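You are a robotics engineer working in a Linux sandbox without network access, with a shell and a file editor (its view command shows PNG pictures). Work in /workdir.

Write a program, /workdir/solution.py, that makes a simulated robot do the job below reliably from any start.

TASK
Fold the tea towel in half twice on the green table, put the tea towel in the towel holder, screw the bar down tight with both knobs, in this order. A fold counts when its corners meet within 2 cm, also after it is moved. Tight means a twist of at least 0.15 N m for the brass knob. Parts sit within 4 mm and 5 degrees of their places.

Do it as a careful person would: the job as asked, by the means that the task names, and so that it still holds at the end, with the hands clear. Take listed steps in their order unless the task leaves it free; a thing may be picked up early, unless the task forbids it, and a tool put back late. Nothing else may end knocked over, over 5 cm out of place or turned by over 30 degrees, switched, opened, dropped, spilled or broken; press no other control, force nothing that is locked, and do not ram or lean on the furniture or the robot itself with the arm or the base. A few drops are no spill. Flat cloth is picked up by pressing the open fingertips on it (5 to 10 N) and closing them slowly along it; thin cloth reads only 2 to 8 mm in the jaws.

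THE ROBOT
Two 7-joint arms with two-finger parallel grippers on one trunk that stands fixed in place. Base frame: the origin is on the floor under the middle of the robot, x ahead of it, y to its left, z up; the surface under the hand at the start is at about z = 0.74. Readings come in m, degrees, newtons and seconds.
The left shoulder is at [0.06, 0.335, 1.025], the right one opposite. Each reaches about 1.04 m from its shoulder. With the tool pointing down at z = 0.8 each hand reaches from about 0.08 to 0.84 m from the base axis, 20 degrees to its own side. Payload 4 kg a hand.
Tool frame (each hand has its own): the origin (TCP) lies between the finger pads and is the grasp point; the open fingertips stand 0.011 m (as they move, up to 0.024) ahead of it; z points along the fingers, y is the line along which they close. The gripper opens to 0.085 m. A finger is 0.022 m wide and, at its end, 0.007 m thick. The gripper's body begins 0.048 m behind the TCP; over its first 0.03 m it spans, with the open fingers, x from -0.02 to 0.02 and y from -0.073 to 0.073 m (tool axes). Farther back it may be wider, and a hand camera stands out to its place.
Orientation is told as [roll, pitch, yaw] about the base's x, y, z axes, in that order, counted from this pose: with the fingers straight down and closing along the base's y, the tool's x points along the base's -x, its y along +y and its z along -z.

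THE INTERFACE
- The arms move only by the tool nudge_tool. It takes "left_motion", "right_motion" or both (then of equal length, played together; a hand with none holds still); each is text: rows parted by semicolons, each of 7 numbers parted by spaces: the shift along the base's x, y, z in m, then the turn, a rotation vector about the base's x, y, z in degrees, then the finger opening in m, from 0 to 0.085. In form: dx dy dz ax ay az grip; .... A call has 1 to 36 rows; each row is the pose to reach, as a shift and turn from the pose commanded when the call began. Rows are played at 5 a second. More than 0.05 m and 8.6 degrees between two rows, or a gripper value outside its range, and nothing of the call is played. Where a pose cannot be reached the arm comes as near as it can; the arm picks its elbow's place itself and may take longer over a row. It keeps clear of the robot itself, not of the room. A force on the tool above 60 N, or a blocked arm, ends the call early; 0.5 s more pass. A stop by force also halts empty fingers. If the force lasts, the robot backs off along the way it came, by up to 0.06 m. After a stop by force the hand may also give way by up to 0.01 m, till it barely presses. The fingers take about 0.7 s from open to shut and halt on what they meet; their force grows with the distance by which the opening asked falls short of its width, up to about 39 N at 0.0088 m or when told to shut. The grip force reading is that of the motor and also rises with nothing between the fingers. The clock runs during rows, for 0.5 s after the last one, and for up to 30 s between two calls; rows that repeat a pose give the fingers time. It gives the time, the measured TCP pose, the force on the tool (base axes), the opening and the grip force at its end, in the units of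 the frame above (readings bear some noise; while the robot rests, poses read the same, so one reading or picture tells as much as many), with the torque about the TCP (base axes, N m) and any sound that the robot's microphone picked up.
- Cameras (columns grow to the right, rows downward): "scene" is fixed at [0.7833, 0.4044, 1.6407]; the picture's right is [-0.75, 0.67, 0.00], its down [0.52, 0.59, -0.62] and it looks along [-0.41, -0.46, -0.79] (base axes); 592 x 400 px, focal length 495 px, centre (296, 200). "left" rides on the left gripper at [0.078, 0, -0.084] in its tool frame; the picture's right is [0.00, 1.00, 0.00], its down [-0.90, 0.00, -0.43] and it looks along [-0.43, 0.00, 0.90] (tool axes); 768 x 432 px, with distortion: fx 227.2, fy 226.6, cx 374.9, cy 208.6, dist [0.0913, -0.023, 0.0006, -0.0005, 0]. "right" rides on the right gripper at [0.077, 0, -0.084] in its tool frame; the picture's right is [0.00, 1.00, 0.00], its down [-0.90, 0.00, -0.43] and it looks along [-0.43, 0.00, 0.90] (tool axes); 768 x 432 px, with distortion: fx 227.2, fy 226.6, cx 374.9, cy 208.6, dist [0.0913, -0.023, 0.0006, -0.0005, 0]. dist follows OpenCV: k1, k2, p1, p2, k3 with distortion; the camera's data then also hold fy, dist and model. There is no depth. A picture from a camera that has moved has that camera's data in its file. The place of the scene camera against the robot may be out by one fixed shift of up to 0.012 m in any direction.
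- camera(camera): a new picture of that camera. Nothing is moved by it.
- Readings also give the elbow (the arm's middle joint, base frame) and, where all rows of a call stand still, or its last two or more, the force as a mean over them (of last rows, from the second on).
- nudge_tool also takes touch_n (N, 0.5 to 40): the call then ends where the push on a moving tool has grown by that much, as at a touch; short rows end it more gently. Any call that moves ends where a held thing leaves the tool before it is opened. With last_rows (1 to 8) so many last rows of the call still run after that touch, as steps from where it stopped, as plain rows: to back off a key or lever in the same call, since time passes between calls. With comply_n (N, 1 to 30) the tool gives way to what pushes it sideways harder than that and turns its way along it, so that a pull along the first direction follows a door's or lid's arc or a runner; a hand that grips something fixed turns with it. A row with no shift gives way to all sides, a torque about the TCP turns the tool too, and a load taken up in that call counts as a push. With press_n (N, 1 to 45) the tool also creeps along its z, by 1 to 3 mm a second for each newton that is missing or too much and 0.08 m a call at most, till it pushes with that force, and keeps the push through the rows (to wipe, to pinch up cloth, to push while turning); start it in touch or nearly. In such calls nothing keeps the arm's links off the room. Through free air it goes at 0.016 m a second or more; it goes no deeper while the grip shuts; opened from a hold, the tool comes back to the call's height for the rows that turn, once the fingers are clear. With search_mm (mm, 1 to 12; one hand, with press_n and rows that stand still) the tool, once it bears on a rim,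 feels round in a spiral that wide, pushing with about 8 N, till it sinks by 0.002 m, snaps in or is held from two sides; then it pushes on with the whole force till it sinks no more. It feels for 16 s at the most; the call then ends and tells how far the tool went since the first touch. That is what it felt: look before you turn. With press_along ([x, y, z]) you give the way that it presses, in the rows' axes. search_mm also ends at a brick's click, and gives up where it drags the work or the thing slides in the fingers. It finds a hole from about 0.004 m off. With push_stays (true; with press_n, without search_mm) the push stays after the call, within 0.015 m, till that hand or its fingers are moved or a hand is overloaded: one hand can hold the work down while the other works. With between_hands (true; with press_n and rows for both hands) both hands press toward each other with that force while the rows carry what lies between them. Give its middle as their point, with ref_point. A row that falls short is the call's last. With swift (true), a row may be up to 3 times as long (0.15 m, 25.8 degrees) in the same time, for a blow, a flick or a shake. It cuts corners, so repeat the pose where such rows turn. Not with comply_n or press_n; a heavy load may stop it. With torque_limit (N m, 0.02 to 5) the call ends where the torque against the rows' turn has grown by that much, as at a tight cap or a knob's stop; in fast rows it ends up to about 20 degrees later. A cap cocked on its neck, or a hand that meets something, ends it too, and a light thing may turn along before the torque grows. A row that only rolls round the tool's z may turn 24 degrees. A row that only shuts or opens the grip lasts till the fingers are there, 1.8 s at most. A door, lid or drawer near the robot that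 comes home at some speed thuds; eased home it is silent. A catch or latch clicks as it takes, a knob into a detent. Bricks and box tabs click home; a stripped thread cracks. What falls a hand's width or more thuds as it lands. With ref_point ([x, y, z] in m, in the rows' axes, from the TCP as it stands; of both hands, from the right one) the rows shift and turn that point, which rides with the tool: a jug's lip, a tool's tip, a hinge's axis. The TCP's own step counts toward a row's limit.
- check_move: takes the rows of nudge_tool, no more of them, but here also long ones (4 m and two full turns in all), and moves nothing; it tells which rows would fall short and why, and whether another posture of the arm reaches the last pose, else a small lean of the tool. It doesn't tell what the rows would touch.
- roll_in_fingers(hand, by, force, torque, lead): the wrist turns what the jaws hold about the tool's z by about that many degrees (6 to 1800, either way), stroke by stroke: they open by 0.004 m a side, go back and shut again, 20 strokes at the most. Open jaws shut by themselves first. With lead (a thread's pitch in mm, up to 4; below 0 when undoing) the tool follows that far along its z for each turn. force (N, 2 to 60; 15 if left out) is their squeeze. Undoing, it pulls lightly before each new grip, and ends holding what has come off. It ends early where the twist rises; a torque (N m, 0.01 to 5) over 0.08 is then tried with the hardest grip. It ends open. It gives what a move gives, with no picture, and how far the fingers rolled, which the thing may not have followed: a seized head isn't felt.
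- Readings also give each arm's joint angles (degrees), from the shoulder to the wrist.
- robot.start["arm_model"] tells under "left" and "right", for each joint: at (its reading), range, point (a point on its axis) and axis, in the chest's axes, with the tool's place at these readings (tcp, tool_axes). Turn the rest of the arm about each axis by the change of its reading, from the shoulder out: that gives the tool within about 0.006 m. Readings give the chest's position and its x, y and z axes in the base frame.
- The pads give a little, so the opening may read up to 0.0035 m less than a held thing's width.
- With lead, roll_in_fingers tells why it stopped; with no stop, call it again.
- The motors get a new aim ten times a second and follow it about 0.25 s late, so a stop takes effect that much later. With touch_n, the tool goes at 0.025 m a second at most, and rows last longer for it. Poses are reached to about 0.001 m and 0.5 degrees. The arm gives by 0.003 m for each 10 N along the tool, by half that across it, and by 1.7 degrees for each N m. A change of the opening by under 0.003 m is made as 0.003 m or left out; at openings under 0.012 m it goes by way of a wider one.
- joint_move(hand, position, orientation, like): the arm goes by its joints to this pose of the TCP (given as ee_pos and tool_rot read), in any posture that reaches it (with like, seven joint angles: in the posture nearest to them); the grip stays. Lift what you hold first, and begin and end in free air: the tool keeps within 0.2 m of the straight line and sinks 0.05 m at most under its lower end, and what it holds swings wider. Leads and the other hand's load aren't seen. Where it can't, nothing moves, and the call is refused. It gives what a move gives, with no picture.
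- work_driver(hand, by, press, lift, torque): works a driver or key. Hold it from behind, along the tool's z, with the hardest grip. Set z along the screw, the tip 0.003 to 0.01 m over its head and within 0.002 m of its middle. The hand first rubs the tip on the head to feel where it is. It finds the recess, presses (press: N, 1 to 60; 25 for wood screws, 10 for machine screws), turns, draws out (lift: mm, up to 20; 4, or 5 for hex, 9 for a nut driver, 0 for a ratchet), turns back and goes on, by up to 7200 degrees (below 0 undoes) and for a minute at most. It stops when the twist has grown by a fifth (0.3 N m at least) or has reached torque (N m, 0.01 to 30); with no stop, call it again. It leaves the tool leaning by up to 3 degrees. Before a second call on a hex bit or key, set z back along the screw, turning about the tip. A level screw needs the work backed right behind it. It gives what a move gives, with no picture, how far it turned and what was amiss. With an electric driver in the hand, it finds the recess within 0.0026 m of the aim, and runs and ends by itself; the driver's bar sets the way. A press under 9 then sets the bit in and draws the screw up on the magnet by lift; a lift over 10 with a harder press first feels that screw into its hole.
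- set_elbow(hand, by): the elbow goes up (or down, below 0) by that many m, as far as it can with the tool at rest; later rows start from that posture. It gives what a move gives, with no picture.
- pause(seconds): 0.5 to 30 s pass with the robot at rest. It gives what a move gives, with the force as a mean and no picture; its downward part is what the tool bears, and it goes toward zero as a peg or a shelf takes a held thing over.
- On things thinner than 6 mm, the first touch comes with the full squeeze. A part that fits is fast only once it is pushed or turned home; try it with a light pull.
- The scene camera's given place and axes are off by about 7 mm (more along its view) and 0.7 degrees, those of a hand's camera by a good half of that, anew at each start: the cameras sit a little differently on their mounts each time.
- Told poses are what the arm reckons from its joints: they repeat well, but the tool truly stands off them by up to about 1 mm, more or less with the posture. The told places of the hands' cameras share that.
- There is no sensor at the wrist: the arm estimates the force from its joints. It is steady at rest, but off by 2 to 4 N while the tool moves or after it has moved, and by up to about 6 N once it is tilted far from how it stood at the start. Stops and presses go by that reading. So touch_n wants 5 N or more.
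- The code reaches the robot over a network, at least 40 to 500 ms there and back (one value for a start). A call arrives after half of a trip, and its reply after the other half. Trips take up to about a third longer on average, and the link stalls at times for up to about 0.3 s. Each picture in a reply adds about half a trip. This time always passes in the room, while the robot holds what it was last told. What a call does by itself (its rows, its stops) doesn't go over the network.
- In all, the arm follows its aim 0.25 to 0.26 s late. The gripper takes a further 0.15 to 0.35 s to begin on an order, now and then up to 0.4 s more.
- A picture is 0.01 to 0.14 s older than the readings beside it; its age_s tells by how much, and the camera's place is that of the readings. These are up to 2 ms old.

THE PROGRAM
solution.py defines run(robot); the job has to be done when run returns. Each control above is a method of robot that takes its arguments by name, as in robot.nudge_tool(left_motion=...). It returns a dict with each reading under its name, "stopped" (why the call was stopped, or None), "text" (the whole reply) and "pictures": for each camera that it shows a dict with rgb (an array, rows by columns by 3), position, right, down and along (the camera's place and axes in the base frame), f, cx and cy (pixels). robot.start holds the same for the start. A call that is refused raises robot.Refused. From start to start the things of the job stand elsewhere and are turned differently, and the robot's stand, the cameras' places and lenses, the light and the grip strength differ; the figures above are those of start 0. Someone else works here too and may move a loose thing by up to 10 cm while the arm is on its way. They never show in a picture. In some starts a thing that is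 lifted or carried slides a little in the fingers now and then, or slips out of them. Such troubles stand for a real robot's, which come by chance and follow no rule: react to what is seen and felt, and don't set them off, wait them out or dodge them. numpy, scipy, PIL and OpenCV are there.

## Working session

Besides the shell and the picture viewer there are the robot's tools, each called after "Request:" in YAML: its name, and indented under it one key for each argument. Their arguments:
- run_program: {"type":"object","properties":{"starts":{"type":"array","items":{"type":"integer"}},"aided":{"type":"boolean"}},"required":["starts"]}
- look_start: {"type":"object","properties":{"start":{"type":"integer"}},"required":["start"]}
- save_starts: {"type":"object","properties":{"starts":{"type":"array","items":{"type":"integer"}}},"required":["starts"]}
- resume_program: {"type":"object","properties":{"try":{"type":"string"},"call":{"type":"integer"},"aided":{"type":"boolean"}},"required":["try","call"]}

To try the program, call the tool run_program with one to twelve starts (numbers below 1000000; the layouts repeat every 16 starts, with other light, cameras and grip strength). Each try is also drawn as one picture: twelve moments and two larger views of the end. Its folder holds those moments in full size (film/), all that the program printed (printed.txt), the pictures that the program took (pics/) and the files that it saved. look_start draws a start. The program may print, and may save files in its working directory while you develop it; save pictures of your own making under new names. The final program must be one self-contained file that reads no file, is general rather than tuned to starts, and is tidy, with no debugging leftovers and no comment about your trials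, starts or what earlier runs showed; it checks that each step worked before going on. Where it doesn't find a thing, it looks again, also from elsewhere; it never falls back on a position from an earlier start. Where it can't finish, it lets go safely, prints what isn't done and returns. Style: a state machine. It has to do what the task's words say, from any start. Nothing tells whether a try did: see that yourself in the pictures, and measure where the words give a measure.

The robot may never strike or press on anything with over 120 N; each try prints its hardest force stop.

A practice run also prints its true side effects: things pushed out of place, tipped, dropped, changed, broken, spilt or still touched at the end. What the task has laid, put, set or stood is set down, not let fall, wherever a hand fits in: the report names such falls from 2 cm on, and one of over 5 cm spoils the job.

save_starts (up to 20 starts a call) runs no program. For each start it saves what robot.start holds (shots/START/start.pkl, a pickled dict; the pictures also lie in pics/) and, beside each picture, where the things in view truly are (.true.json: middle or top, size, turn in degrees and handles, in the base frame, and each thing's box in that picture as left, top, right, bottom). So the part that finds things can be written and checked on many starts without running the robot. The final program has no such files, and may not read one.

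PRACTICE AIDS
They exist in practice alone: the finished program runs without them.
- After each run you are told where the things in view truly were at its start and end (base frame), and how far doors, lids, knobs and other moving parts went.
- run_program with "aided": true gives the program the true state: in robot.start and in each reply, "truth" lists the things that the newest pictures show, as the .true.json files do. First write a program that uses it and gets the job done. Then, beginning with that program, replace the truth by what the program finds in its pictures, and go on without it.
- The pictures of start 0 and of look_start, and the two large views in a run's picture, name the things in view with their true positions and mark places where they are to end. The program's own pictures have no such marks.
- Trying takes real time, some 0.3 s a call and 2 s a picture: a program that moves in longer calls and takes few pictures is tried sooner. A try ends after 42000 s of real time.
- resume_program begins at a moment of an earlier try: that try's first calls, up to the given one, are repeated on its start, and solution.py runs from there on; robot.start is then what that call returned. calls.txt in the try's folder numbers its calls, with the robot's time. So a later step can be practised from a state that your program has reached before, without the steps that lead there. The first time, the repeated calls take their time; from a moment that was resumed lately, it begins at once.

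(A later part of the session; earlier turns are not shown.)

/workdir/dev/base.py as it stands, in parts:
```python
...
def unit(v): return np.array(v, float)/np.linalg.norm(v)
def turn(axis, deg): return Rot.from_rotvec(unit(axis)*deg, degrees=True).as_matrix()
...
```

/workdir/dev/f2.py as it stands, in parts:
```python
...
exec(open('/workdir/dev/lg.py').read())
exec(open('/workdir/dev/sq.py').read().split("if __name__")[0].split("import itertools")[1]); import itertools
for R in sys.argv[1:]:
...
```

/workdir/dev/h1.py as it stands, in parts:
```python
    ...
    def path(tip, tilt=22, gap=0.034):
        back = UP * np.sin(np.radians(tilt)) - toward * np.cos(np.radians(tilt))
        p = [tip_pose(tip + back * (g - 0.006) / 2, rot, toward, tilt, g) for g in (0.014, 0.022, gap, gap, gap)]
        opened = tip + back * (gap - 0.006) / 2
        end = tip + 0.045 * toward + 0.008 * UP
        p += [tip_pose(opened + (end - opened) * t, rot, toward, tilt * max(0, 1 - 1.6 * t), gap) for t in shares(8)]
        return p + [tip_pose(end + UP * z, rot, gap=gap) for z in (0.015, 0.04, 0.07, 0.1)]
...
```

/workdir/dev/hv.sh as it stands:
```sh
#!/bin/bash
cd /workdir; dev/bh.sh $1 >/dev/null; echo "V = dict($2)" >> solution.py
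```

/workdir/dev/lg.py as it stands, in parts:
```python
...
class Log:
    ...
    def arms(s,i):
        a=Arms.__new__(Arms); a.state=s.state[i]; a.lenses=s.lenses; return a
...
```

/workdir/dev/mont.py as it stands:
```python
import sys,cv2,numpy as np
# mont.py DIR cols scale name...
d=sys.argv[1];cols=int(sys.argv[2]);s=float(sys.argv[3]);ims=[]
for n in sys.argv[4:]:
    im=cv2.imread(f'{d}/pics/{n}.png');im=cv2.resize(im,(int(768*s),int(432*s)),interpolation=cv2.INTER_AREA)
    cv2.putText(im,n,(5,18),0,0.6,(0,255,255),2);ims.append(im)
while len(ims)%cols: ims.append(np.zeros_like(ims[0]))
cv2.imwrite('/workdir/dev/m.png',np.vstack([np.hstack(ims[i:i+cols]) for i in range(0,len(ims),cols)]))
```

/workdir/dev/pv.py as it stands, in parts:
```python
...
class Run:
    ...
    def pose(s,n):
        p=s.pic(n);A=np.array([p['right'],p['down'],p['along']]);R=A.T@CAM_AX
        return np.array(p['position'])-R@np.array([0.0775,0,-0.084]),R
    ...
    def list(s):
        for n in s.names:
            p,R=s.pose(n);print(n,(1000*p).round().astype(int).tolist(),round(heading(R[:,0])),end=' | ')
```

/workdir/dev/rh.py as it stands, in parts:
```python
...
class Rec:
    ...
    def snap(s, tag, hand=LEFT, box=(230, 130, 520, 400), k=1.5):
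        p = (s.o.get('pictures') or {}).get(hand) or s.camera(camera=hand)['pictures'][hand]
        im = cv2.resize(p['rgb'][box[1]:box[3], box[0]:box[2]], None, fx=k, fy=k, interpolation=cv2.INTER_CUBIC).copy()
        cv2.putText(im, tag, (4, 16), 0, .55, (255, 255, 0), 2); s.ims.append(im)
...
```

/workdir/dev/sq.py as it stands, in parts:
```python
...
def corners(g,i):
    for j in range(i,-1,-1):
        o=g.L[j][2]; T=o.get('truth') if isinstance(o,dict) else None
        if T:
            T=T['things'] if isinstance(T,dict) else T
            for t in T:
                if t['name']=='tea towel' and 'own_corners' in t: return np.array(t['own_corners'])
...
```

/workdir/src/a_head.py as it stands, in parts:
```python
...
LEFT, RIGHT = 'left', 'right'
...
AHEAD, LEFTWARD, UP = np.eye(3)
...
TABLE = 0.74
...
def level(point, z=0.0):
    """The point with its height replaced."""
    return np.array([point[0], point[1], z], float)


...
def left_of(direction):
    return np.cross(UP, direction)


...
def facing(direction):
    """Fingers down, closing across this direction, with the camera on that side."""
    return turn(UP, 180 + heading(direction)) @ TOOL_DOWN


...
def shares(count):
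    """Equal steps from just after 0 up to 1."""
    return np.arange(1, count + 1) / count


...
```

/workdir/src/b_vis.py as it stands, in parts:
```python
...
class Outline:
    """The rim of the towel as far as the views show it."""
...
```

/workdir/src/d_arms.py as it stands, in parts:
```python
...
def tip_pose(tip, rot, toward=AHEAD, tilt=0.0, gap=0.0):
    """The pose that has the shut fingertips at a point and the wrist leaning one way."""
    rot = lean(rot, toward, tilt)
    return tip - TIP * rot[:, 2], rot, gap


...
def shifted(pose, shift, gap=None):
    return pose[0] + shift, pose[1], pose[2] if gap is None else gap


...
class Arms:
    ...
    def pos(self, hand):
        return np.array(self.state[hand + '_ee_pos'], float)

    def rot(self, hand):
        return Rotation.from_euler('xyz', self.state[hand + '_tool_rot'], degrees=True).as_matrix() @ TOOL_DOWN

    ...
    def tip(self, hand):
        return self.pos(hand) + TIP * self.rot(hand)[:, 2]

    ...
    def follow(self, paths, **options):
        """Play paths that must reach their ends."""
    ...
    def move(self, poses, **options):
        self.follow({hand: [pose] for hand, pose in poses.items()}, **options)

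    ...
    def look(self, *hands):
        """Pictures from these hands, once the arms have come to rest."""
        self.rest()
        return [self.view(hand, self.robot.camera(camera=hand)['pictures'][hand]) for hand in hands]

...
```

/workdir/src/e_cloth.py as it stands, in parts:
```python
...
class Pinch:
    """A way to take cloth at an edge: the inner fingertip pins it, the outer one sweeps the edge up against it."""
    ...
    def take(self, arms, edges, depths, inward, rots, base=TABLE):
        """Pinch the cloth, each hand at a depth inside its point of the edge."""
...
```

View /workdir/dev/m.png

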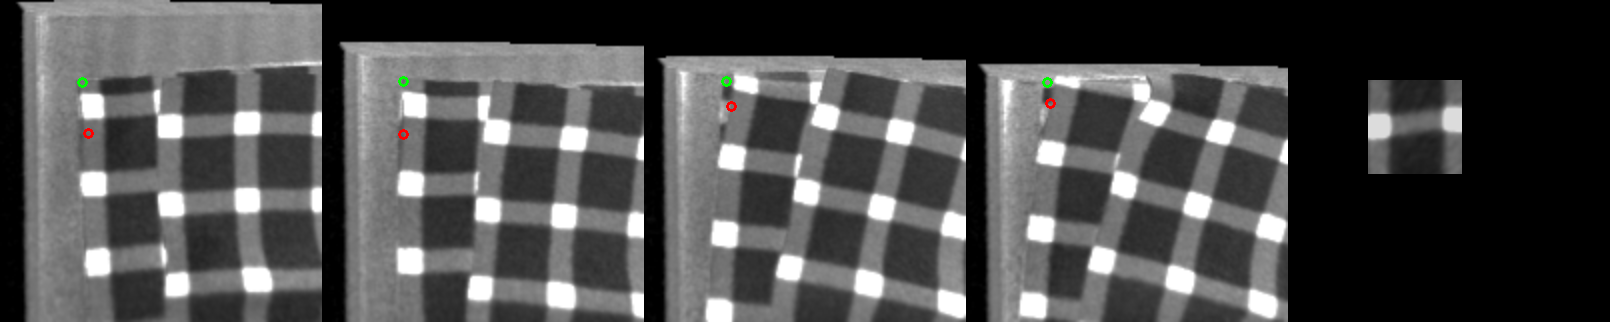

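```bash
cd /workdir; cat dev/sq.py dev/bh.sh dev/wrap.py; ls runs | tr '\n' ' '; ls -la runs/*/log.pkl | awk '{print $5,$9}' | tr '\n' ' '
```

```text
import sys,re,glob
exec(open('/workdir/dev/lg.py').read())
import itertools
def corners(g,i):
    for j in range(i,-1,-1):
        o=g.L[j][2]; T=o.get('truth') if isinstance(o,dict) else None
        if T:
            T=T['things'] if isinstance(T,dict) else T
            for t in T:
                if t['name']=='tea towel' and 'own_corners' in t: return np.array(t['own_corners'])
def rel(c): return ' '.join('%3d,%3d'%tuple(r) for r in (1000*(c[[2,3,0]]-c[1]))[:,:2].round())+' m%2d'%round(1000*max(np.linalg.norm(a-b) for a,b in itertools.combinations(c,2)))
if __name__=='__main__':
  for d in sorted(glob.glob('/workdir/runs/%s_start*'%sys.argv[1]),key=lambda d:int(d.split('start')[1])):
    run=d.split('/')[-1]; g=Log(run); txt=open(d+'/printed.txt').read()
    st=[i for i,l in enumerate(g.L) if l[3]=='stow']
    if not st: print(run,'no stow'); continue
    nud=[i for i in st if g.L[i][0]=='nudge_tool']
    k=[n for n,i in enumerate(nud) if 'press_n' in g.L[i][1]][0]
    gaps=[round(1000*g.L[i][2]['right_finger_gap'],1) for i in nud[k+1:k+4]]
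    end=[i for i,l in enumerate(g.L) if l[3]=='check_stowed'][-1]
    c=corners(g,st[-1])
    print(run[4:].ljust(8),re.search('variant (.*)',txt).group(1).ljust(14),'pre',rel(corners(g,st[0])),'| pinch',rel(corners(g,nud[k+1])),gaps,'| stow',rel(c),'y%d'%(1000*(c[1,1]+.265)),'| end',rel(corners(g,end)),re.findall(r'After step 3.*?(\d+) mm',txt), re.findall(r'^\w+: .*',txt,re.M))
#!/bin/bash
cd /workdir; cat src/[a-f]_*.py dev/rh.py dev/$1 > solution.py; python3 -c "import ast;ast.parse(open('/workdir/solution.py').read())" && wc -l solution.py


# ================= development wrapper (not part of the final program)
import pickle, time, traceback, itertools
STATES = 'survey check_towel clear_way fold_once fold_twice stow check_stowed lay_bar set_knob tighten_knob take_knob_off'.split()
class Stop(BaseException): pass
def variant(robot):
    T = {(0.4372,0.1425,1.0709):0,(0.5267,0.1335,0.9947):1,(0.5184,0.1629,1.0357):2,(0.5128,0.1804,1.0087):3,(0.5354,0.092,1.008):4,(0.4545,0.0672,1.0749):5,(0.5368,0.0847,0.9867):6,(0.4517,0.0847,1.043):7,(0.4483,0.1018,1.0784):8,(0.44,0.1324,1.0466):9,(0.5344,0.0993,1.003):10,(0.5162,0.1693,1.0172):11,(0.4449,0.1135,1.0445):12,(0.4484,0.1034,1.0747):13,(0.4525,0.0786,1.0308):14}
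    return T[min(T, key=lambda k: np.linalg.norm(np.array(k)-robot.start['left_ee_pos']))]
class Proxy:
    def __init__(s, robot):
        s.r, s.Refused, s.start, s.log, s.truth, s.where, s.last = robot, robot.Refused, robot.start, [], {}, '', robot.start
        s.keep('start', {}, robot.start)
    def keep(s, name, kw, out):
        o = {k: v for k, v in out.items() if k not in ('pictures', 'arm_model')}
        o['pictures'] = {c: {**{k: v for k, v in p.items() if k != 'rgb'}, 'png': cv2.imencode('.png', p['rgb'], [cv2.IMWRITE_PNG_COMPRESSION, 1])[1].tobytes()} for c, p in (out.get('pictures') or {}).items() if c != 'scene'}
        s.log.append((name, kw, o, s.where))
        if 'time_s' in out: s.last = out
        T = out.get('truth')
        if T:
            T = T['things'] if isinstance(T, dict) else T
            for n in {t['name'] for t in T}: s.truth[n] = [t for t in T if t['name'] == n]
        for ln in out['text'].split('\n'):
            if not (ln.startswith(('left_', 'right_', 'time_s', 'chest')) or 'joints allow' in ln or name in ('start', 'camera', 'pause') or 'changed by as much' in ln):
                print('   NOTE', len(s.log) - 1, ln[:170])
    def __getattr__(s, name):
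        def call(**kw):
            try: out = getattr(s.r, name)(**kw)
            except s.Refused as e:
                s.log.append((name, kw, str(e), s.where)); raise
            s.keep(name, kw, out); return out
        return call
    def cloth(s, tag):
        if 'tea towel' in s.truth:
            t = s.truth['tea towel'][0]; c = np.array(t['own_corners'])
            print('   TRUE', tag, 'c1', c[1].tolist(), 'rel', (1000 * (c[[2, 3, 0]] - c[1])).round().astype(int).tolist(),
                  'max', round(1000 * max(np.linalg.norm(a - b) for a, b in itertools.combinations(c, 2))), 'top', t['top_z'])
    def parts(s):
        print('   PARTS', [(n[:8], t['centre'], t.get('yaw'), t.get('tilt')) for n in s.truth for t in s.truth[n] if 'centre' in t and ('towel holder' in n or 'bar' in n or 'knob' in n)])
def run(robot):
    P = Proxy(robot); t0 = time.time(); v = variant(robot)
    stop_at = setup(v, P)
    def wrap(f):
        def g(self):
            P.where = f.__name__
            print('>>', f.__name__, 'call', len(P.log) - 1, 't=%.0f real=%.0f' % (P.last['time_s'], time.time() - t0))
            if f.__name__ == stop_at: raise Stop
            try: return f(self)
            finally:
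                if f.__name__ in ('fold_once', 'fold_twice', 'stow', 'check_stowed', 'check_towel'): P.cloth(f.__name__)
                if f.__name__ in ('survey', 'check_stowed', 'lay_bar', 'set_knob', 'tighten_knob'): P.parts()
        g.__name__ = f.__name__; return g
    for n in STATES: setattr(Job, n, wrap(getattr(Job, n)))
    take = Pinch.take
    def take2(self, arms, edges, *a):
        try: take(self, arms, edges, *a)
        finally: print('   PINCH', {h: (edges[h][:2].round(4).tolist(), round(1000 * arms.gap(h), 1)) for h in edges})
    Pinch.take = take2
    for n in ('find_holder', 'find_bar', 'find_end', 'bar_in_hand', 'take_bar', 'feel_top', 'bar_is_on', 'find_loose_knobs', 'lift_edge', 'left_behind', 'take_knob'):
        def w(f):
            def g(self, *a, **k):
                r = f(self, *a, **k); np.set_printoptions(precision=4, suppress=True)
                print('   SAW', f.__name__, (r.centre, round(heading(r.forward), 2), round(r.span, 4)) if isinstance(r, Part) else r); return r
            return g
        setattr(Job, n, w(getattr(Job, n)))
    try: main(P)
    except Stop: pass
    except Exception: print(traceback.format_exc())
    finally: pickle.dump(P.log, open('log.pkl', 'wb'))
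    P.cloth('END'); print('END t=%.0f real=%.0f' % (P.last['time_s'], time.time() - t0))
    print('.' * 10 + ' ' * 2500)
def main(P): Job(P).run()
def setup(v, P): return None
002_start0 003_start2 004_start1 004_start4 004_start7 004_start9 005_start1 005_start3 005_start4 005_start6 005_start7 005_start9 006_start0 006_start2 006_start4 006_start6 006_start7 006_start9 007_start0 007_start1 007_start10 007_start11 007_start12 007_start2 007_start4 007_start5 007_start6 007_start7 007_start8 007_start9 008_start0 008_start1 008_start10 008_start11 008_start12 008_start2 008_start4 008_start5 008_start6 008_start7 008_start8 008_start9 009_start0 009_start1 009_start10 009_start11 009_start12 009_start2 009_start4 009_start5 009_start6 009_start7 009_start8 009_start9 010_start0 010_start1 010_start10 010_start11 010_start12 010_start2 010_start4 010_start5 010_start6 010_start7 010_start8 010_start9 011_start0 011_start2 011_start4 011_start7 012_start0 012_start1 012_start10 012_start11 012_start2 012_start3 012_start4 012_start5 012_start6 012_start7 012_start8 012_start9 013_start0 013_start1 013_start10 013_start11 013_start2 013_start3 013_start4 013_start5 013_start6 013_start7 013_start8 013_start9 014_start0 014_start1 014_start10 014_start11 014_start2 014_start3 014_start4 014_start5 014_start6 014_start7 014_start8 014_start9 015_start0 015_start1 015_start10 015_start11 015_start2 015_start3 015_start4 015_start5 015_start6 015_start7 015_start8 015_start9 016_start1 017_start0 017_start1 017_start10 017_start11 017_start2 017_start3 017_start4 017_start5 017_start6 017_start7 017_start8 017_start9 018_start3 019_start0 019_start1 019_start10 019_start11 019_start2 019_start3 019_start4 019_start5 019_start6 019_start7 019_start8 019_start9 020_start0 021_start0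 022_start0 023_start0 023_start1 023_start10 023_start11 023_start2 023_start3 023_start4 023_start5 023_start6 023_start7 023_start8 023_start9 024_start12 024_start13 024_start14 024_start15 024_start32 024_start33 024_start34 024_start35 024_start36 024_start37 024_start38 024_start39 027_start0 027_start1 027_start11 027_start2 027_start3 027_start32 027_start4 027_start5 027_start6 027_start7 027_start8 027_start9 028_start0 028_start1 028_start10 028_start11 028_start2 028_start3 028_start4 028_start5 028_start6 028_start7 028_start8 028_start9 029_start3 030_start3 031_start3 032_start3 033_start5 034_start4 035_start5 036_start4 037_start5 038_start4 039_start4 040_start4 041_start4 042_start4 043_start4 044_start4 045_start5 046_start200 046_start201 046_start202 046_start203 046_start204 046_start205 046_start206 046_start207 046_start208 046_start209 046_start210 046_start211 3526325 runs/016_start1/log.pkl 22296540 runs/017_start0/log.pkl 15286085 runs/017_start1/log.pkl 25665529 runs/017_start10/log.pkl 15845382 runs/017_start11/log.pkl 16971525 runs/017_start2/log.pkl 18547250 runs/017_start3/log.pkl 17406753 runs/017_start4/log.pkl 11831286 runs/017_start5/log.pkl 19835242 runs/017_start6/log.pkl 19759022 runs/017_start7/log.pkl 11561220 runs/017_start8/log.pkl 16611539 runs/017_start9/log.pkl 6387181 runs/018_start3/log.pkl 24763623 runs/019_start0/log.pkl 23107927 runs/019_start1/log.pkl 28714189 runs/019_start10/log.pkl 16050573 runs/019_start11/log.pkl 15730682 runs/019_start2/log.pkl 16011300 runs/019_start3/log.pkl 18877479 runs/019_start4/log.pkl 19316685 runs/019_start5/log.pkl 18904412 runs/019_start6/log.pkl 21963798 runs/019_start7/log.pkl 13457965 runs/019_start8/log.pkl 18779198 runs/019_start9/log.pkl 31345703 runs/023_start0/log.pkl 30405469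 runs/023_start1/log.pkl 30463407 runs/023_start10/log.pkl 28830869 runs/023_start11/log.pkl 34477689 runs/023_start2/log.pkl 30223720 runs/023_start3/log.pkl 27636667 runs/023_start4/log.pkl 34153743 runs/023_start5/log.pkl 31894774 runs/023_start6/log.pkl 27497812 runs/023_start7/log.pkl 28369580 runs/023_start8/log.pkl 26604473 runs/023_start9/log.pkl 33077908 runs/024_start32/log.pkl 20394176 runs/027_start0/log.pkl 16168886 runs/027_start1/log.pkl 18295011 runs/027_start11/log.pkl 21674776 runs/027_start2/log.pkl 16500033 runs/027_start3/log.pkl 18362009 runs/027_start32/log.pkl 17317347 runs/027_start4/log.pkl 17835424 runs/027_start5/log.pkl 18879821 runs/027_start6/log.pkl 17659672 runs/027_start7/log.pkl 18326322 runs/027_start8/log.pkl 17566868 runs/027_start9/log.pkl 30917455 runs/028_start6/log.pkl 
```

```bash
cd /workdir; python3 - <<'E'
exec(open('/workdir/dev/pv.py').read())
for s in (204,211):
    r=Run(f'/workdir/runs/046_start{s}');r.names=[n for n in r.names if 120<int(n[:3])<(215 if s==204 else 460)];r.list();print('\n')
E
```

```text
122_right [529, -241, 960] -90 | 125_right [364, -186, 857] -90 | 129_right [647, -185, 856] -90 | 132_right [656, -185, 856] -90 | 137_right [425, 28, 830] -3 | 147_left [485, 22, 980] 0 | 153_left [485, -103, 981] 0 | 161_right [529, -241, 961] -90 | 164_right [363, -186, 856] -90 | 167_right [647, -185, 856] -90 | 170_right [657, -185, 856] -90 | 175_right [505, -264, 932] 0 | 178_right [523, -195, 861] 2 | 187_right [523, -195, 861] 3 | 191_right [529, -241, 961] -90 | 194_right [363, -186, 856] -90 | 198_right [647, -185, 856] -90 | 201_right [569, -141, 931] -90 | 204_right [489, -141, 951] -90 | 211_left [507, 79, 867] -90 | 

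124_right [425, 20, 830] -1 | 134_left [488, 27, 981] 0 | 140_left [487, -97, 980] 0 | 148_right [530, -242, 962] -90 | 151_right [366, -189, 856] -90 | 155_right [650, -188, 856] -90 | 159_right [506, -266, 931] 0 | 163_right [516, -199, 862] 5 | 167_right [529, -242, 960] -90 | 170_right [366, -189, 856] -90 | 174_right [649, -188, 857] -90 | 177_right [570, -142, 930] -90 | 180_right [490, -142, 951] -90 | 187_left [513, 66, 867] -90 | 194_left [516, -84, 949] -90 | 209_right [530, -243, 961] -90 | 212_right [366, -189, 856] -90 | 215_right [649, -188, 856] -90 | 218_right [514, -188, 911] -90 | 222_right [694, -197, 961] -90 | 226_right [633, -142, 856] 0 | 229_right [633, -145, 841] 0 | 233_right [711, -145, 791] 0 | 246_right [371, -189, 856] -90 | 267_right [530, -242, 961] -90 | 270_right [366, -189, 856] -90 | 273_right [650, -188, 857] -90 | 277_right [516, -188, 910] -90 | 280_right [695, -197, 962] -90 | 284_right [667, -97, 856] 0 | 287_right [666, -98, 841] 0 | 291_right [744, -98, 791] 0 | 297_right [530, -242, 961] -90 | 301_right [366, -188, 856] -90 | 304_right [648, -188, 857] -90 | 307_right [516, -189, 911] -90 | 310_right [695, -197, 961] -90 | 314_right [734, -110, 857] 0 | 317_right [732, -110, 841] 0 | 321_right [810, -110, 792] 17 | 330_right [724, -248, 901] -90 | 340_right [530, -242, 961] -90 | 343_right [366, -188, 856] -90 | 347_right [650, -189, 856] -90 | 350_right [515, -188, 910] -90 | 353_right [695, -198, 962] -90 | 356_right [615, -197, 981] -90 | 360_right [733, -109, 856] 0 | 363_right [721, -87, 876] 0 | 366_right [708, -66, 896] 0 | 369_right [742, -163, 887] 0 | 372_right [717, -115, 926] 0 | 378_right [530, -242, 961] -90 | 381_right [366, -189, 856] -90 | 384_right [650, -188, 856] -90 | 387_right [516, -187, 911] -90 | 390_right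 [695, -198, 961] -90 | 393_right [615, -198, 980] -90 | 397_right [732, -110, 857] 0 | 400_right [720, -87, 876] 0 | 403_right [708, -66, 896] 0 | 406_right [743, -163, 886] 0 | 409_right [717, -114, 926] 0 | 415_right [529, -243, 961] -90 | 418_right [366, -189, 856] -90 | 421_right [649, -188, 856] -90 | 424_right [515, -188, 910] -90 | 427_right [696, -198, 961] -90 | 430_right [615, -198, 980] -90 | 434_right [734, -110, 856] 0 | 437_right [720, -86, 876] 0 | 440_right [708, -66, 896] 0 | 443_right [743, -163, 887] 0 | 446_right [717, -115, 925] 0 | 452_right [530, -242, 961] -90 | 455_right [366, -188, 856] -90 | 458_right [649, -188, 857] -90 | 
```

```bash
cd /workdir; python3 dev/mont.py runs/046_start211 3 0.7 140_left 163_right 280_right 287_right 291_right 310_right 314_right 317_right 321_right 330_right 353_right 360_right; cp dev/m.png dev/m1.png; python3 dev/mont.py runs/046_start204 2 0.8 147_left 153_left 178_right 187_right
```

```text
(no output)
```

View /workdir/dev/m1.png

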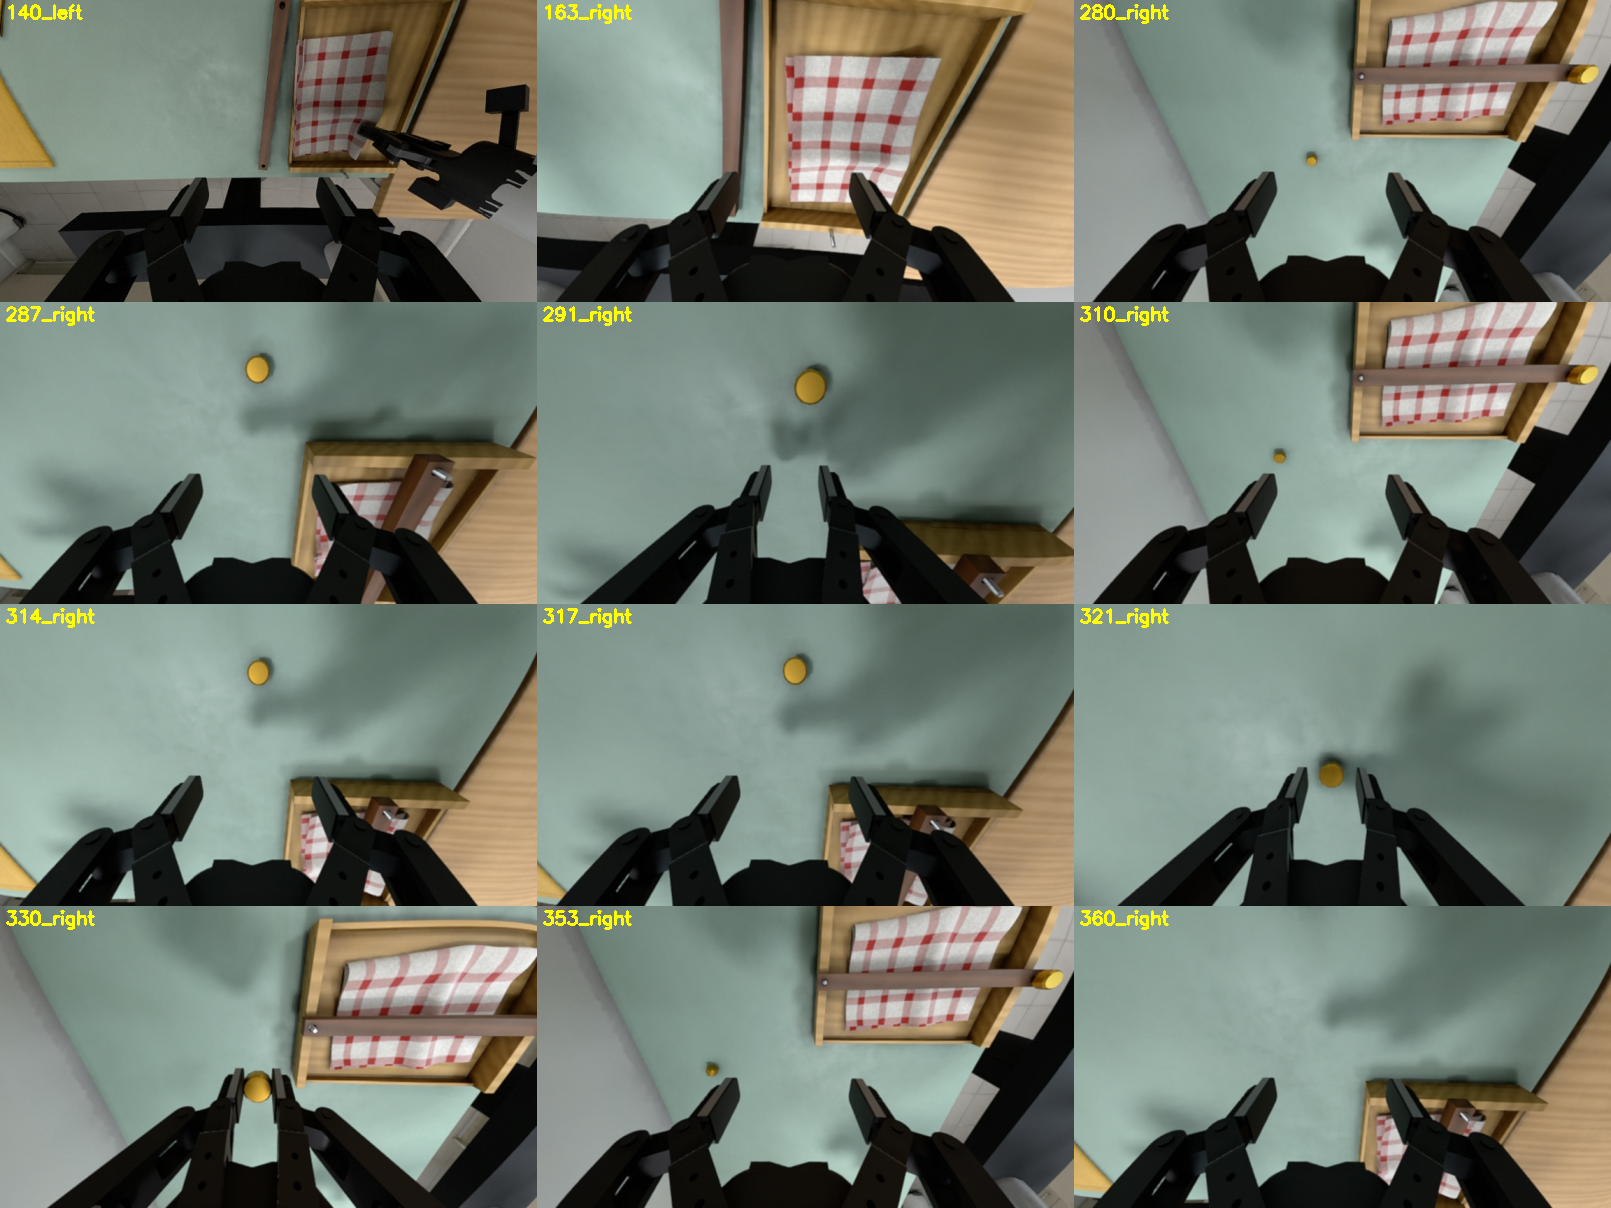

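View /workdir/dev/m.png

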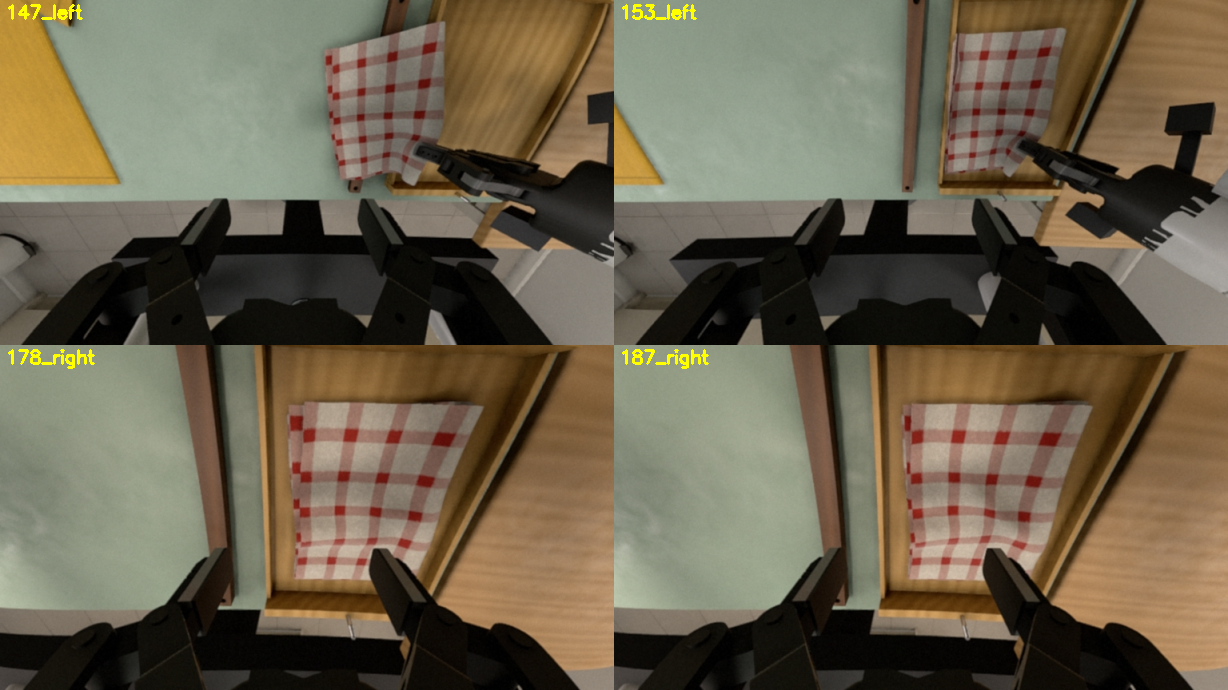

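```bash
cd /workdir; cat > dev/sq2.py <<'E'
exec(open('/workdir/dev/sq.py').read().split("if __name__")[0])
def rel3(c): return ' '.join('%3d,%3d,%2d'%tuple(r) for r in (1000*(c[[3,0]]-c[1])).round())
for R in sys.argv[1:]:
  for d in sorted(glob.glob('/workdir/runs/%s_start*'%R),key=lambda d:int(d.split('start')[1])):
    run=d.split('/')[-1]
    try: g=Log(run)
    except Exception: continue
    st=[i for i,l in enumerate(g.L) if l[3]=='stow']
    if not st: continue
    nud=[i for i in st if g.L[i][0]=='nudge_tool']
    k=[n for n,i in enumerate(nud) if 'press_n' in g.L[i][1]][0]
    gaps=[round(1000*g.L[i][2]['right_finger_gap'],1) for i in nud[k+1:k+4]]
    cs=[i for i,l in enumerate(g.L) if l[3]=='check_stowed']
    n=sum('press_n' in g.L[i][1] for i in cs)
    print(run.replace('_start','/').ljust(7),rel3(corners(g,st[0])),'|',str(gaps).ljust(16),'|',rel3(corners(g,st[-1])),'|',n,rel3(corners(g,cs[-1])) if n else '')
E
python3 dev/sq2.py 023 027 019
```

```text
023/0     2,  4, 8 -10, -7,12 | [6.1, 4.5, 4.5]  |   3,  2, 8   2,-12,14 | 0 
023/1     4,  2, 7   1, -7, 7 | [8.0, 6.4, 6.4]  |   4,  2, 6   3,-13, 6 | 2   4,  2, 6   3, -6, 7
023/2     8, -1, 5   4, -9, 6 | [10.0, 6.0, 6.0] |   7,  0, 5   1,-19, 6 | 1   7,  0, 4   6, -7, 6
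023/3     6,  9, 7   2,  2, 7 | [5.9, 5.6, 5.6]  |   6,  3, 7   6, -5, 7 | 0 
023/4     8,  4, 5   4, -6,16 | [8.0, 4.8, 4.8]  |   8, -1, 4   8,-11, 5 | 1   8,  0, 4   7, -7, 5
023/5     8,  0, 4   4, -9, 5 | [9.6, 4.8, 4.8]  |   8, -1, 5   9,-12, 5 | 1   8, -1, 4   8, -8, 6
023/6     6,  1, 7  -1, -7, 7 | [4.1, 2.4, 2.4]  |   3,  0, 7  -9,-32, 6 | 2   4,  2, 6   1, -6, 8
023/7     0, -4,15   0, -8,13 | [4.7, 4.3, 4.3]  |   4, -5,14   8,-11,11 | 0 
023/8     5,  6, 7  -1, -1, 7 | [7.6, 4.3, 4.3]  |   3,  4, 7  -2,-17, 5 | 1   0,  5,12   0, -6,14
023/9     3,  3, 5   1, -6, 6 | [3.9, 3.6, 3.6]  |   0,  1, 6   4,-28, 5 | 3  -4,  9, 6  -2,  2, 7
023/10    4,  0, 7   3,-11,15 | [7.9, 2.6, 2.6]  |   3,  0, 7 -11,-26, 9 | 1   3,  1, 7   1,-10,15
023/11   -1,  1, 8  -1, -6, 8 | [8.3, 6.4, 6.4]  |  -1, -1, 8   2,-10, 7 | 0 
027/0     2,  5, 5  -2, -4, 6 | [5.1, 2.9, 2.9]  |   2,  4, 7   0,-10, 6 | 1   2,  5, 5   1, -4, 6
027/1     3,  0,10  -6, -8,10 | [13.2, 3.2, 3.2] |   1, -2, 9   1,-31, 5 | 2   1,  0, 9   0,-12, 8
027/2     8, -1, 4   7, -9, 5 | [7.6, 3.2, 3.2]  |   7, -2, 6  16,-38, 5 | 3   5,  4, 5   9, -9, 5
027/3     4,  3, 5   0, -5, 6 | [3.3, 3.3, 3.3]  |   4,  1, 7   8,-28, 5 | 2  -4, 19, 6  -2, 10, 7
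027/4     2, -1, 5   0,-10, 6 | [4.4, 2.4, 2.4]  |   2, -2, 7  -2,-36, 7 | 2   2,  6, 5   1, -3, 6
027/5     7,  0, 7   6, -9, 7 | [15.2, 3.2, 3.2] |   6,  1, 7   4,-16, 6 | 1   6,  3, 6   7, -8, 6
027/6     5,  2, 7   2, -6, 7 | [3.1, 3.1, 3.1]  |   5,  0, 9   1,-27, 6 | 2   2, 15, 5  -1, 10, 7
027/7    -1,  6, 6  -5, -3, 7 | [4.7, 2.8, 2.8]  |  -1,  3, 8  -9,-32, 7 | 2   0,  5, 6  -2, -3, 7
027/8     4,  2, 6   0, -5, 7 | [3.3, 3.3, 3.3]  |   4, -3, 8   8,-32, 8 | 2  -1, 12, 6   0,  3, 6
027/9     4,  3, 7  -1, -6, 7 | [3.9, 3.1, 3.1]  |   4,  0, 8   0,-29, 6 | 3   3, 16, 7   2,  5,16
027/11    3,  4, 9  -2, -4,10 | [2.9, 2.9, 2.9]  |   3,  1, 7  13,-33, 5 | 2   2,  6, 6   4, -5, 6
027/32    6, 20, 4   0, 12, 5 | [3.6, 3.1, 3.1]  |   3,  9, 4  -5, -6, 5 | 1   4, 10, 3   1,  2, 5Traceback (most recent call last):
  File "/workdir/dev/sq2.py", line 11, in <module>
    k=[n for n,i in enumerate(nud) if 'press_n' in g.L[i][1]][0]
      ~~~~~~~~~~~~~~~~~~~~~~~~~~~~~~~~~~~~~~~~~~~~~~~~~~~~~~~^^^
IndexError: list index out of range
```

```bash
cd /workdir; ls runs/046_start211/film | tr '\n' ' '; grep -n "" runs/046_start211/calls.txt | sed -n 285,345p | cut -d: -f2 | sed 's/nudge_tool/n/;s/ s / /' | tr '\n' ';'
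```

```text
00_0s.png 01_48s.png 02_95s.png 03_143s.png 04_202s.png 05_279s.png 06_527s.png 07_749s.png 08_981s.png 09_1146s.png 10_1343s.png 11_1524s.png 285 681.3 joint_move;286 682.7 n;287 683.8 pause;288 683.9 camera;289 687.0 joint_move;290 689.9 n;291 691.6 n;292 694.4 n;293 695.6 n;294 696.4 n;295 702.3 joint_move;296 703.9 n;297 705.0 pause;298 705.1 camera;299 707.2 n;300 708.3 pause;301 708.4 camera;302 710.6 n;303 711.7 pause;304 711.8 camera;305 713.3 n;306 714.4 pause;307 714.5 camera;308 716.2 n;309 717.4 pause;310 717.5 camera;311 719.6 n;312 720.7 pause;313 720.8 camera;314 727.3 joint_move;315 729.3 n;316 730.4 pause;317 730.5 camera;318 731.4 n;319 732.5 pause;320 732.6 camera;321 733.7 n;322 734.8 pause;323 734.9 camera;324 736.2 n;325 737.3 pause;326 737.4 camera;327 738.7 n;328 739.8 pause;329 739.9 camera;330 741.1 pause;331 746.4 joint_move;332 748.6 n;333 749.7 pause;334 749.8 camera;335 751.8 n;336 752.9 pause;337 753.0 camera;338 755.2 n;339 756.4 pause;340 756.4 camera;341 758.7 n;342 759.8 pause;343 759.9 camera;344 761.6 n;345 762.7 pause;
```

```bash
cd /workdir; cat dev/x3.py; for r in 023 027 028; do for d in runs/${r}_start*; do echo -n "$d: "; grep -m1 "variant" $d/printed.txt | tr '\n' ' '; grep "PINCH" $d/printed.txt | tail -1 | sed 's/.*\], //' | tr '\n' ' '; grep -m1 "^STOW_DEPTH" $d/solution.py | sed 's/.*= //'; done; done; diff <(sed -n '/^class Pinch/,/^def lay_back/p' runs/023_start0/solution.py) <(sed -n '/^class Pinch/,/^def lay_back/p' runs/027_start0/solution.py)
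```

```text
def setup(v, P):
    global STOW_DEPTH, STOW_SHARE, STOW_YAW
    STOW_DEPTH, STOW_SHARE, STOW_YAW = [(0.038, 0.38, -5), (0.046, 0.38, -5), (0.038, 0.46, -2), (0.046, 0.46, -2)][v % 4]
    print('variant', v, STOW_DEPTH, STOW_SHARE)
    return 'lay_bar'
runs/023_start0: variant 0 0.046 6.1)} 0.030, 0.32, -7.0
runs/023_start1: variant 1 0.05 8.0)} 0.030, 0.32, -7.0
runs/023_start10: variant 10 0.054 7.9)} 0.030, 0.32, -7.0
runs/023_start11: variant 11 0.05 8.3)} 0.030, 0.32, -7.0
runs/023_start2: variant 2 0.054 10.0)} 0.030, 0.32, -7.0
runs/023_start3: variant 3 0.05 5.9)} 0.030, 0.32, -7.0
runs/023_start4: variant 4 0.046 8.0)} 0.030, 0.32, -7.0
runs/023_start5: variant 5 0.05 9.6)} 0.030, 0.32, -7.0
runs/023_start6: variant 6 0.054 4.1)} 0.030, 0.32, -7.0
runs/023_start7: variant 7 0.05 4.7)} 0.030, 0.32, -7.0
runs/023_start8: variant 8 0.046 7.6)} 0.030, 0.32, -7.0
runs/023_start9: variant 9 0.05 3.9)} 0.030, 0.32, -7.0
runs/027_start0: variant 0 0.038 0.38 5.1)} 0.038, 0.38, -5.0, 0.067
runs/027_start1: variant 1 0.046 0.38 13.2)} 0.038, 0.38, -5.0, 0.067
runs/027_start11: variant 11 0.046 0.46 2.9)} 0.038, 0.38, -5.0, 0.067
runs/027_start2: variant 2 0.038 0.46 7.6)} 0.038, 0.38, -5.0, 0.067
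runs/027_start3: variant 3 0.046 0.46 3.3)} 0.038, 0.38, -5.0, 0.067
runs/027_start32: variant 6 0.038 0.46 3.6)} 0.038, 0.38, -5.0, 0.067
runs/027_start4: variant 4 0.038 0.38 4.4)} 0.038, 0.38, -5.0, 0.067
runs/027_start5: variant 5 0.046 0.38 15.2)} 0.038, 0.38, -5.0, 0.067
runs/027_start6: variant 6 0.038 0.46 3.1)} 0.038, 0.38, -5.0, 0.067
runs/027_start7: variant 7 0.046 0.46 4.7)} 0.038, 0.38, -5.0, 0.067
runs/027_start8: variant 8 0.038 0.38 3.3)} 0.038, 0.38, -5.0, 0.067
runs/027_start9: variant 9 0.046 0.38 3.9)} 0.038, 0.38, -5.0, 0.067
runs/028_start0: variant 0 10 4.5)} 0.03, 0.3, -7.0, 0.067
runs/028_start1: variant 1 14 9.2)} 0.03, 0.3, -7.0, 0.067
runs/028_start10: variant 10 10 7.6)} 0.03, 0.3, -7.0, 0.067
runs/028_start11: variant 11 14 4.8)} 0.03, 0.3, -7.0, 0.067
runs/028_start2: variant 2 10 5.2)} 0.03, 0.3, -7.0, 0.067
runs/028_start3: variant 3 14 5.9)} 0.03, 0.3, -7.0, 0.067
runs/028_start4: variant 4 10 2.7)} 0.03, 0.3, -7.0, 0.067
runs/028_start5: variant 5 14 5.6)} 0.03, 0.3, -7.0, 0.067
runs/028_start6: variant 6 10 4.8)} 0.03, 0.3, -7.0, 0.067
runs/028_start7: variant 7 14 4.7)} 0.03, 0.3, -7.0, 0.067
runs/028_start8: variant 8 10 4.3)} 0.03, 0.3, -7.0, 0.067
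runs/028_start9: variant 9 14 8.8)} 0.03, 0.3, -7.0, 0.067
```

```bash
cd /workdir; cat > dev/cn.py <<'E'
import sys,glob,os
d=sys.argv[1];calls=[l.split() for l in open(d+'/calls.txt')];cam=[c for c in calls if c[-1]=='camera']
names=[os.path.basename(f)[:-4] for f in sorted(glob.glob(d+'/pics/*.png')) if not os.path.basename(f).startswith('000')]
lo,hi=int(sys.argv[2]),int(sys.argv[3])
print(len(cam),len(names),[(n,c[0]) for n,c in zip(names,cam) if lo<=int(n[:3])<=hi])
E
python3 dev/cn.py runs/046_start206 119 175;python3 dev/cn.py runs/046_start211 310 345; python3 dev/cn.py runs/046_start204 129 191; for r in 029 030 031 032 033 034 035 036 037 038 039 040 041 042 043 044 045; do echo "== $r $(ls -d runs/${r}_*)"; head -c 900 runs/${r}_*/printed.txt | cut -c1-140 | grep -v "^real" | head -6; done 2>/dev/null | sed -n 28,100p
```

```text
65 65 [('119_left', '94'), ('123_right', '98'), ('127_right', '101'), ('130_right', '104'), ('135_right', '108'), ('145_left', '117'), ('151_left', '122'), ('159_right', '129'), ('162_right', '132'), ('165_right', '135'), ('170_right', '139'), ('173_right', '142')]
266 266 [('310_right', '269'), ('314_right', '273'), ('317_right', '276'), ('321_right', '280'), ('330_right', '288'), ('340_right', '298'), ('343_right', '301')]
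67 67 [('129_right', '104'), ('132_right', '107'), ('137_right', '111'), ('147_left', '120'), ('153_left', '125'), ('161_right', '132'), ('164_right', '135'), ('167_right', '138'), ('170_right', '141'), ('175_right', '145'), ('178_right', '148'), ('187_right', '156'), ('191_right', '160')]
Traceback (most recent call last):
  File "solution.py", line 1635, in run
    try: experiment(arms, R)
== 034 runs/034_start4
start tip[472, 37, 742] g2.7 c1 [639, 163, 741] [[2,1,2],[-2,3,6],[-11,-10,6]] max 17
wait tip[472, 37, 742] g2.7 c1 [639, 163, 741] [[2,1,2],[-2,3,6],[-11,-10,6]] max 17
back tip[472, 47, 777] g49.6 c1 [637, 163, 741] [[3,0,2],[-2,3,6],[-11,-13,6]] max 20
Traceback (most recent call last):
  File "solution.py", line 1635, in run
    try: experiment(arms, R)
== 035 runs/035_start5
start tip[468, 40, 742] g5.6 c1 [629, 166, 741] [[1,2,2],[0,4,6],[-10,-7,7]] max 15
wait tip[468, 40, 742] g5.6 c1 [629, 166, 741] [[1,2,2],[0,4,6],[-10,-7,7]] max 15
back tip[469, 56, 784] g50.0 c1 [628, 165, 741] [[2,1,2],[-1,5,6],[-10,-8,6]] max 16
Traceback (most recent call last):
  File "solution.py", line 1645, in run
    try: experiment(arms, R)
== 036 runs/036_start4
start tip[472, 37, 742] g2.7 c1 [639, 163, 741] [[2,1,2],[-2,3,6],[-11,-10,6]] max 17
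wait tip[472, 37, 742] g2.7 c1 [639, 163, 741] [[2,1,2],[-2,3,6],[-11,-10,6]] max 17
back tip[472, 51, 784] g49.6 c1 [637, 163, 741] [[3,1,2],[-2,3,6],[-11,-13,6]] max 20
Traceback (most recent call last):
  File "solution.py", line 1645, in run
    try: experiment(arms, R)
== 037 runs/037_start5
start tip[468, 40, 742] g5.6 c1 [629, 166, 741] [[1,2,2],[0,4,6],[-10,-7,7]] max 15
test tip[466, 42, 743] g2.4 c1 [630, 166, 741] [[1,1,2],[0,4,8],[-13,-6,8]] max 17
back tip[469, 85, 834] g50.0 c1 [627, 166, 741] [[1,2,2],[-2,5,5],[-17,-7,6]] max 21
edge [0.46767581 0.01954075 0.        ] pin [0.46840588 0.04044733 0.74248424]
pinch tip[470, 48, 744] g6.4 c1 [636, 166, 741] [[2,1,2],[-2,5,6],[-18,-8,6]] max 22
test tip[469, 48, 748] g4.4 c1 [636, 166, 741] [[2,1,2],[-2,5,6],[-18,-9,6]] max 23
== 038 runs/038_start4
start tip[472, 37, 742] g2.7 c1 [639, 163, 741] [[2,1,2],[-2,3,6],[-11,-10,6]] max 17
test tip[471, 38, 746] g2.7 c1 [639, 163, 741] [[2,1,2],[-2,3,6],[-11,-10,6]] max 17
back tip[473, 83, 832] g49.6 c1 [637, 163, 741] [[2,1,2],[-2,3,6],[-12,-12,6]] max 20
edge [0.47128047 0.02059409 0.        ] pin [0.47191782 0.03718467 0.74195351]
pinch tip[473, 48, 742] g2.7 c1 [644, 167, 741] [[3,1,2],[-2,3,6],[-13,-12,7]] max 21
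test tip[472, 48, 746] g2.4 c1 [645, 167, 741] [[2,1,2],[-2,3,6],[-13,-12,7]] max 20
== 039 runs/039_start4
{'t': 0.0035, 'f': 10, 'd': 0.03}
start tip[431, 14, 805] g85.2 c1 [630, 164, 741] [[2,1,2],[-2,3,5],[-7,-7,6]] max 13
pressed in 3.9 out 0.6 T[-0.05, 0.21, 0.09]
pinch F[2.3, -2.6, 5.8] tip[473, 38, 742] g4.4 c1 [632, 165, 741] [[3,0,2],[-4,3,5],[-11,-7,6]] max 16
lift tip[471, -11, 793] g2.0 c1 [617, 126, 741] [[3,1,2],[-7,3,5],[-16,-18,6]] max 27
== 040 runs/040_start4
{'t': 0.0035, 'f': 18, 'd': 0.03}
start tip[431, 14, 805] g85.2 c1 [630, 164, 741] [[2,1,2],[-2,3,5],[-7,-7,6]] max 13
pressed in 3.9 out 0.5 T[-0.2, 0.31, 0.08]
pinch F[0.3, -8.4, 17.0] tip[475, 36, 742] g4.1 c1 [636, 166, 741] [[3,0,2],[-11,4,5],[-17,-8,6]] max 22
lift tip[470, -11, 788] g2.0 c1 [611, 133, 741] [[2,1,2],[-14,3,5],[-20,-14,6]] max 27
== 041 runs/041_start4
{'t': 0.005, 'f': 10, 'd': 0.03}
start tip[431, 14, 805] g85.2 c1 [630, 164, 741] [[2,1,2],[-2,3,5],[-7,-7,6]] max 13
pressed in 5.0 out 0.4 T[-0.01, 0.17, 0.01]
pinch F[0.1, -3.1, 4.4] tip[473, 38, 742] g2.7 c1 [639, 164, 741] [[2,1,2],[-2,3,6],[-11,-11,6]] max 18
lift tip[470, -12, 795] g2.4 c1 [614, 126, 741] [[2,1,2],[-3,3,5],[-12,-20,7]] max 26
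== 042 runs/042_start4
{'t': 0.005, 'f': 10, 'd': 0.023}
start tip[431, 14, 805] g85.2 c1 [630, 164, 741] [[2,1,2],[-2,3,5],[-7,-7,6]] max 13
pressed in 5.2 out 0.2 T[-0.15, 0.06, 0.03]
pinch F[1.8, -2.2, 5.5] tip[473, 33, 743] g4.4 c1 [631, 162, 741] [[2,0,2],[-6,3,5],[-16,-10,6]] max 21
lift tip[469, -17, 794] g2.4 c1 [594, 131, 741] [[2,1,2],[-14,1,5],[-20,-14,6]] max 27
== 043 runs/043_start4
{'t': 0.005, 'f': 10, 'd': 0.017, 'lean': 25}
start tip[431, 14, 805] g85.2 c1 [630, 164, 741] [[2,1,2],[-2,3,5],[-7,-7,6]] max 13
pressed in 5.5 out 0.1 T[0.3, 0.13, 0.12]
pinch F[0.6, -3.2, 12.2] tip[474, 27, 745] g4.8 c1 [629, 165, 741] [[2,1,2],[-2,3,5],[-8,-7,6]] max 13
lift tip[469, -22, 793] g1.5 c1 [593, 144, 741] [[2,1,2],[-6,2,5],[-12,-11,6]] max 19
== 044 runs/044_start4
{'more': 0.008, 'z': 0.018, 'tilt': 20, 'steps': (0.008, 0.016, 0.024, 0.032)} -22.2
start tip[474, -347, 766] g2.4 c1 [591, -166, 749] [[3,0,1],[-2,0,6],[-7,-32,7]] max 34
more tip[474, -355, 767] g2.4 c1 [590, -174, 749] [[3,0,1],[-1,1,6],[-7,-32,7]] max 34
back 0.008 tip[476, -349, 761] g2.4 c1 [590, -174, 749] [[3,0,2],[-1,0,6],[-6,-32,8]] max 34
```

```bash
cd /workdir; ls runs/041_start4; head -3 runs/041_start4/calls.txt; wc -l runs/041_start4/calls.txt; tail -12 runs/041_start4/calls.txt | tr '\n' ';'; grep -n ">> stow" runs/028_start4/printed.txt runs/028_start5/printed.txt; 
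cat > dev/h5.py <<'E'
def experiment(arms, R):
    fw = unit(level(arms.rot(RIGHT)[:, 0])); lf = left_of(fw); rot = facing(fw)
    P = Pinch(V.get('t', .005), V.get('f', 10), V.get('lean', 16), V.get('spare', 0.012), 0); print(V)
    crease = level(arms.tip(RIGHT) + (0.04 + V['dx']) * fw)
    outline = Outline(arms.look(RIGHT), level(crease, TABLE + 0.003), (0.12, 0.12))
    edge = outline.edge(crease, -lf, -0.025, 0.025)[0]
    R.say('start', arms, RIGHT)
    arms.move({LEFT: shifted(arms.pose(LEFT), level(crease + .06 * AHEAD + .38 * LEFTWARD - arms.pos(LEFT)))})
    P.take(arms, {RIGHT: edge}, {RIGHT: V.get('d', .03)}, lf, {RIGHT: rot}); R.say('pinch F%s' % arms.state['right_ft_force'], arms, RIGHT)
    B = dict(hand=RIGHT, box=(230, 130, 520, 400)); R.snap('pinch', **B)
    start = arms.tip(RIGHT); lifted = start + 0.055 * UP - 0.05 * lf
    r2 = turn(UP, V.get('yaw', -7)) @ rot
    arms.follow({RIGHT: [tip_pose(start + (lifted - start) * t, rot, -lf, 16 + 14 * t) for t in shares(8)]}); R.say('lift', arms, RIGHT); R.snap('lift', **B)
    arms.move({RIGHT: tip_pose(level(lifted, TABLE + .06) - 0.13 * lf, r2, -left_of(r2[:, 0]), 30)}, step=0.015); R.say('drag', arms, RIGHT); R.snap('drag', **B)
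E
dev/hv.sh h5.py "dx=-0.03"
```

```text
calls.txt
film
film.png
pics
printed.txt
solution.py
1 9.5 s joint_move
2 18.2 s joint_move
3 21.0 s nudge_tool
96 runs/041_start4/calls.txt
85 205.2 s nudge_tool;86 206.4 s pause;87 206.8 s camera;88 213.1 s joint_move;89 216.3 s nudge_tool;90 217.6 s pause;91 217.8 s camera;92 220.0 s nudge_tool;93 222.6 s nudge_tool;94 224.8 s nudge_tool;95 235.0 s nudge_tool;96 237.5 s nudge_tool;runs/028_start4/printed.txt:26:>> stow call 87 t=206 real=1607
runs/028_start5/printed.txt:28:>> stow call 102 t=226 real=1622
```

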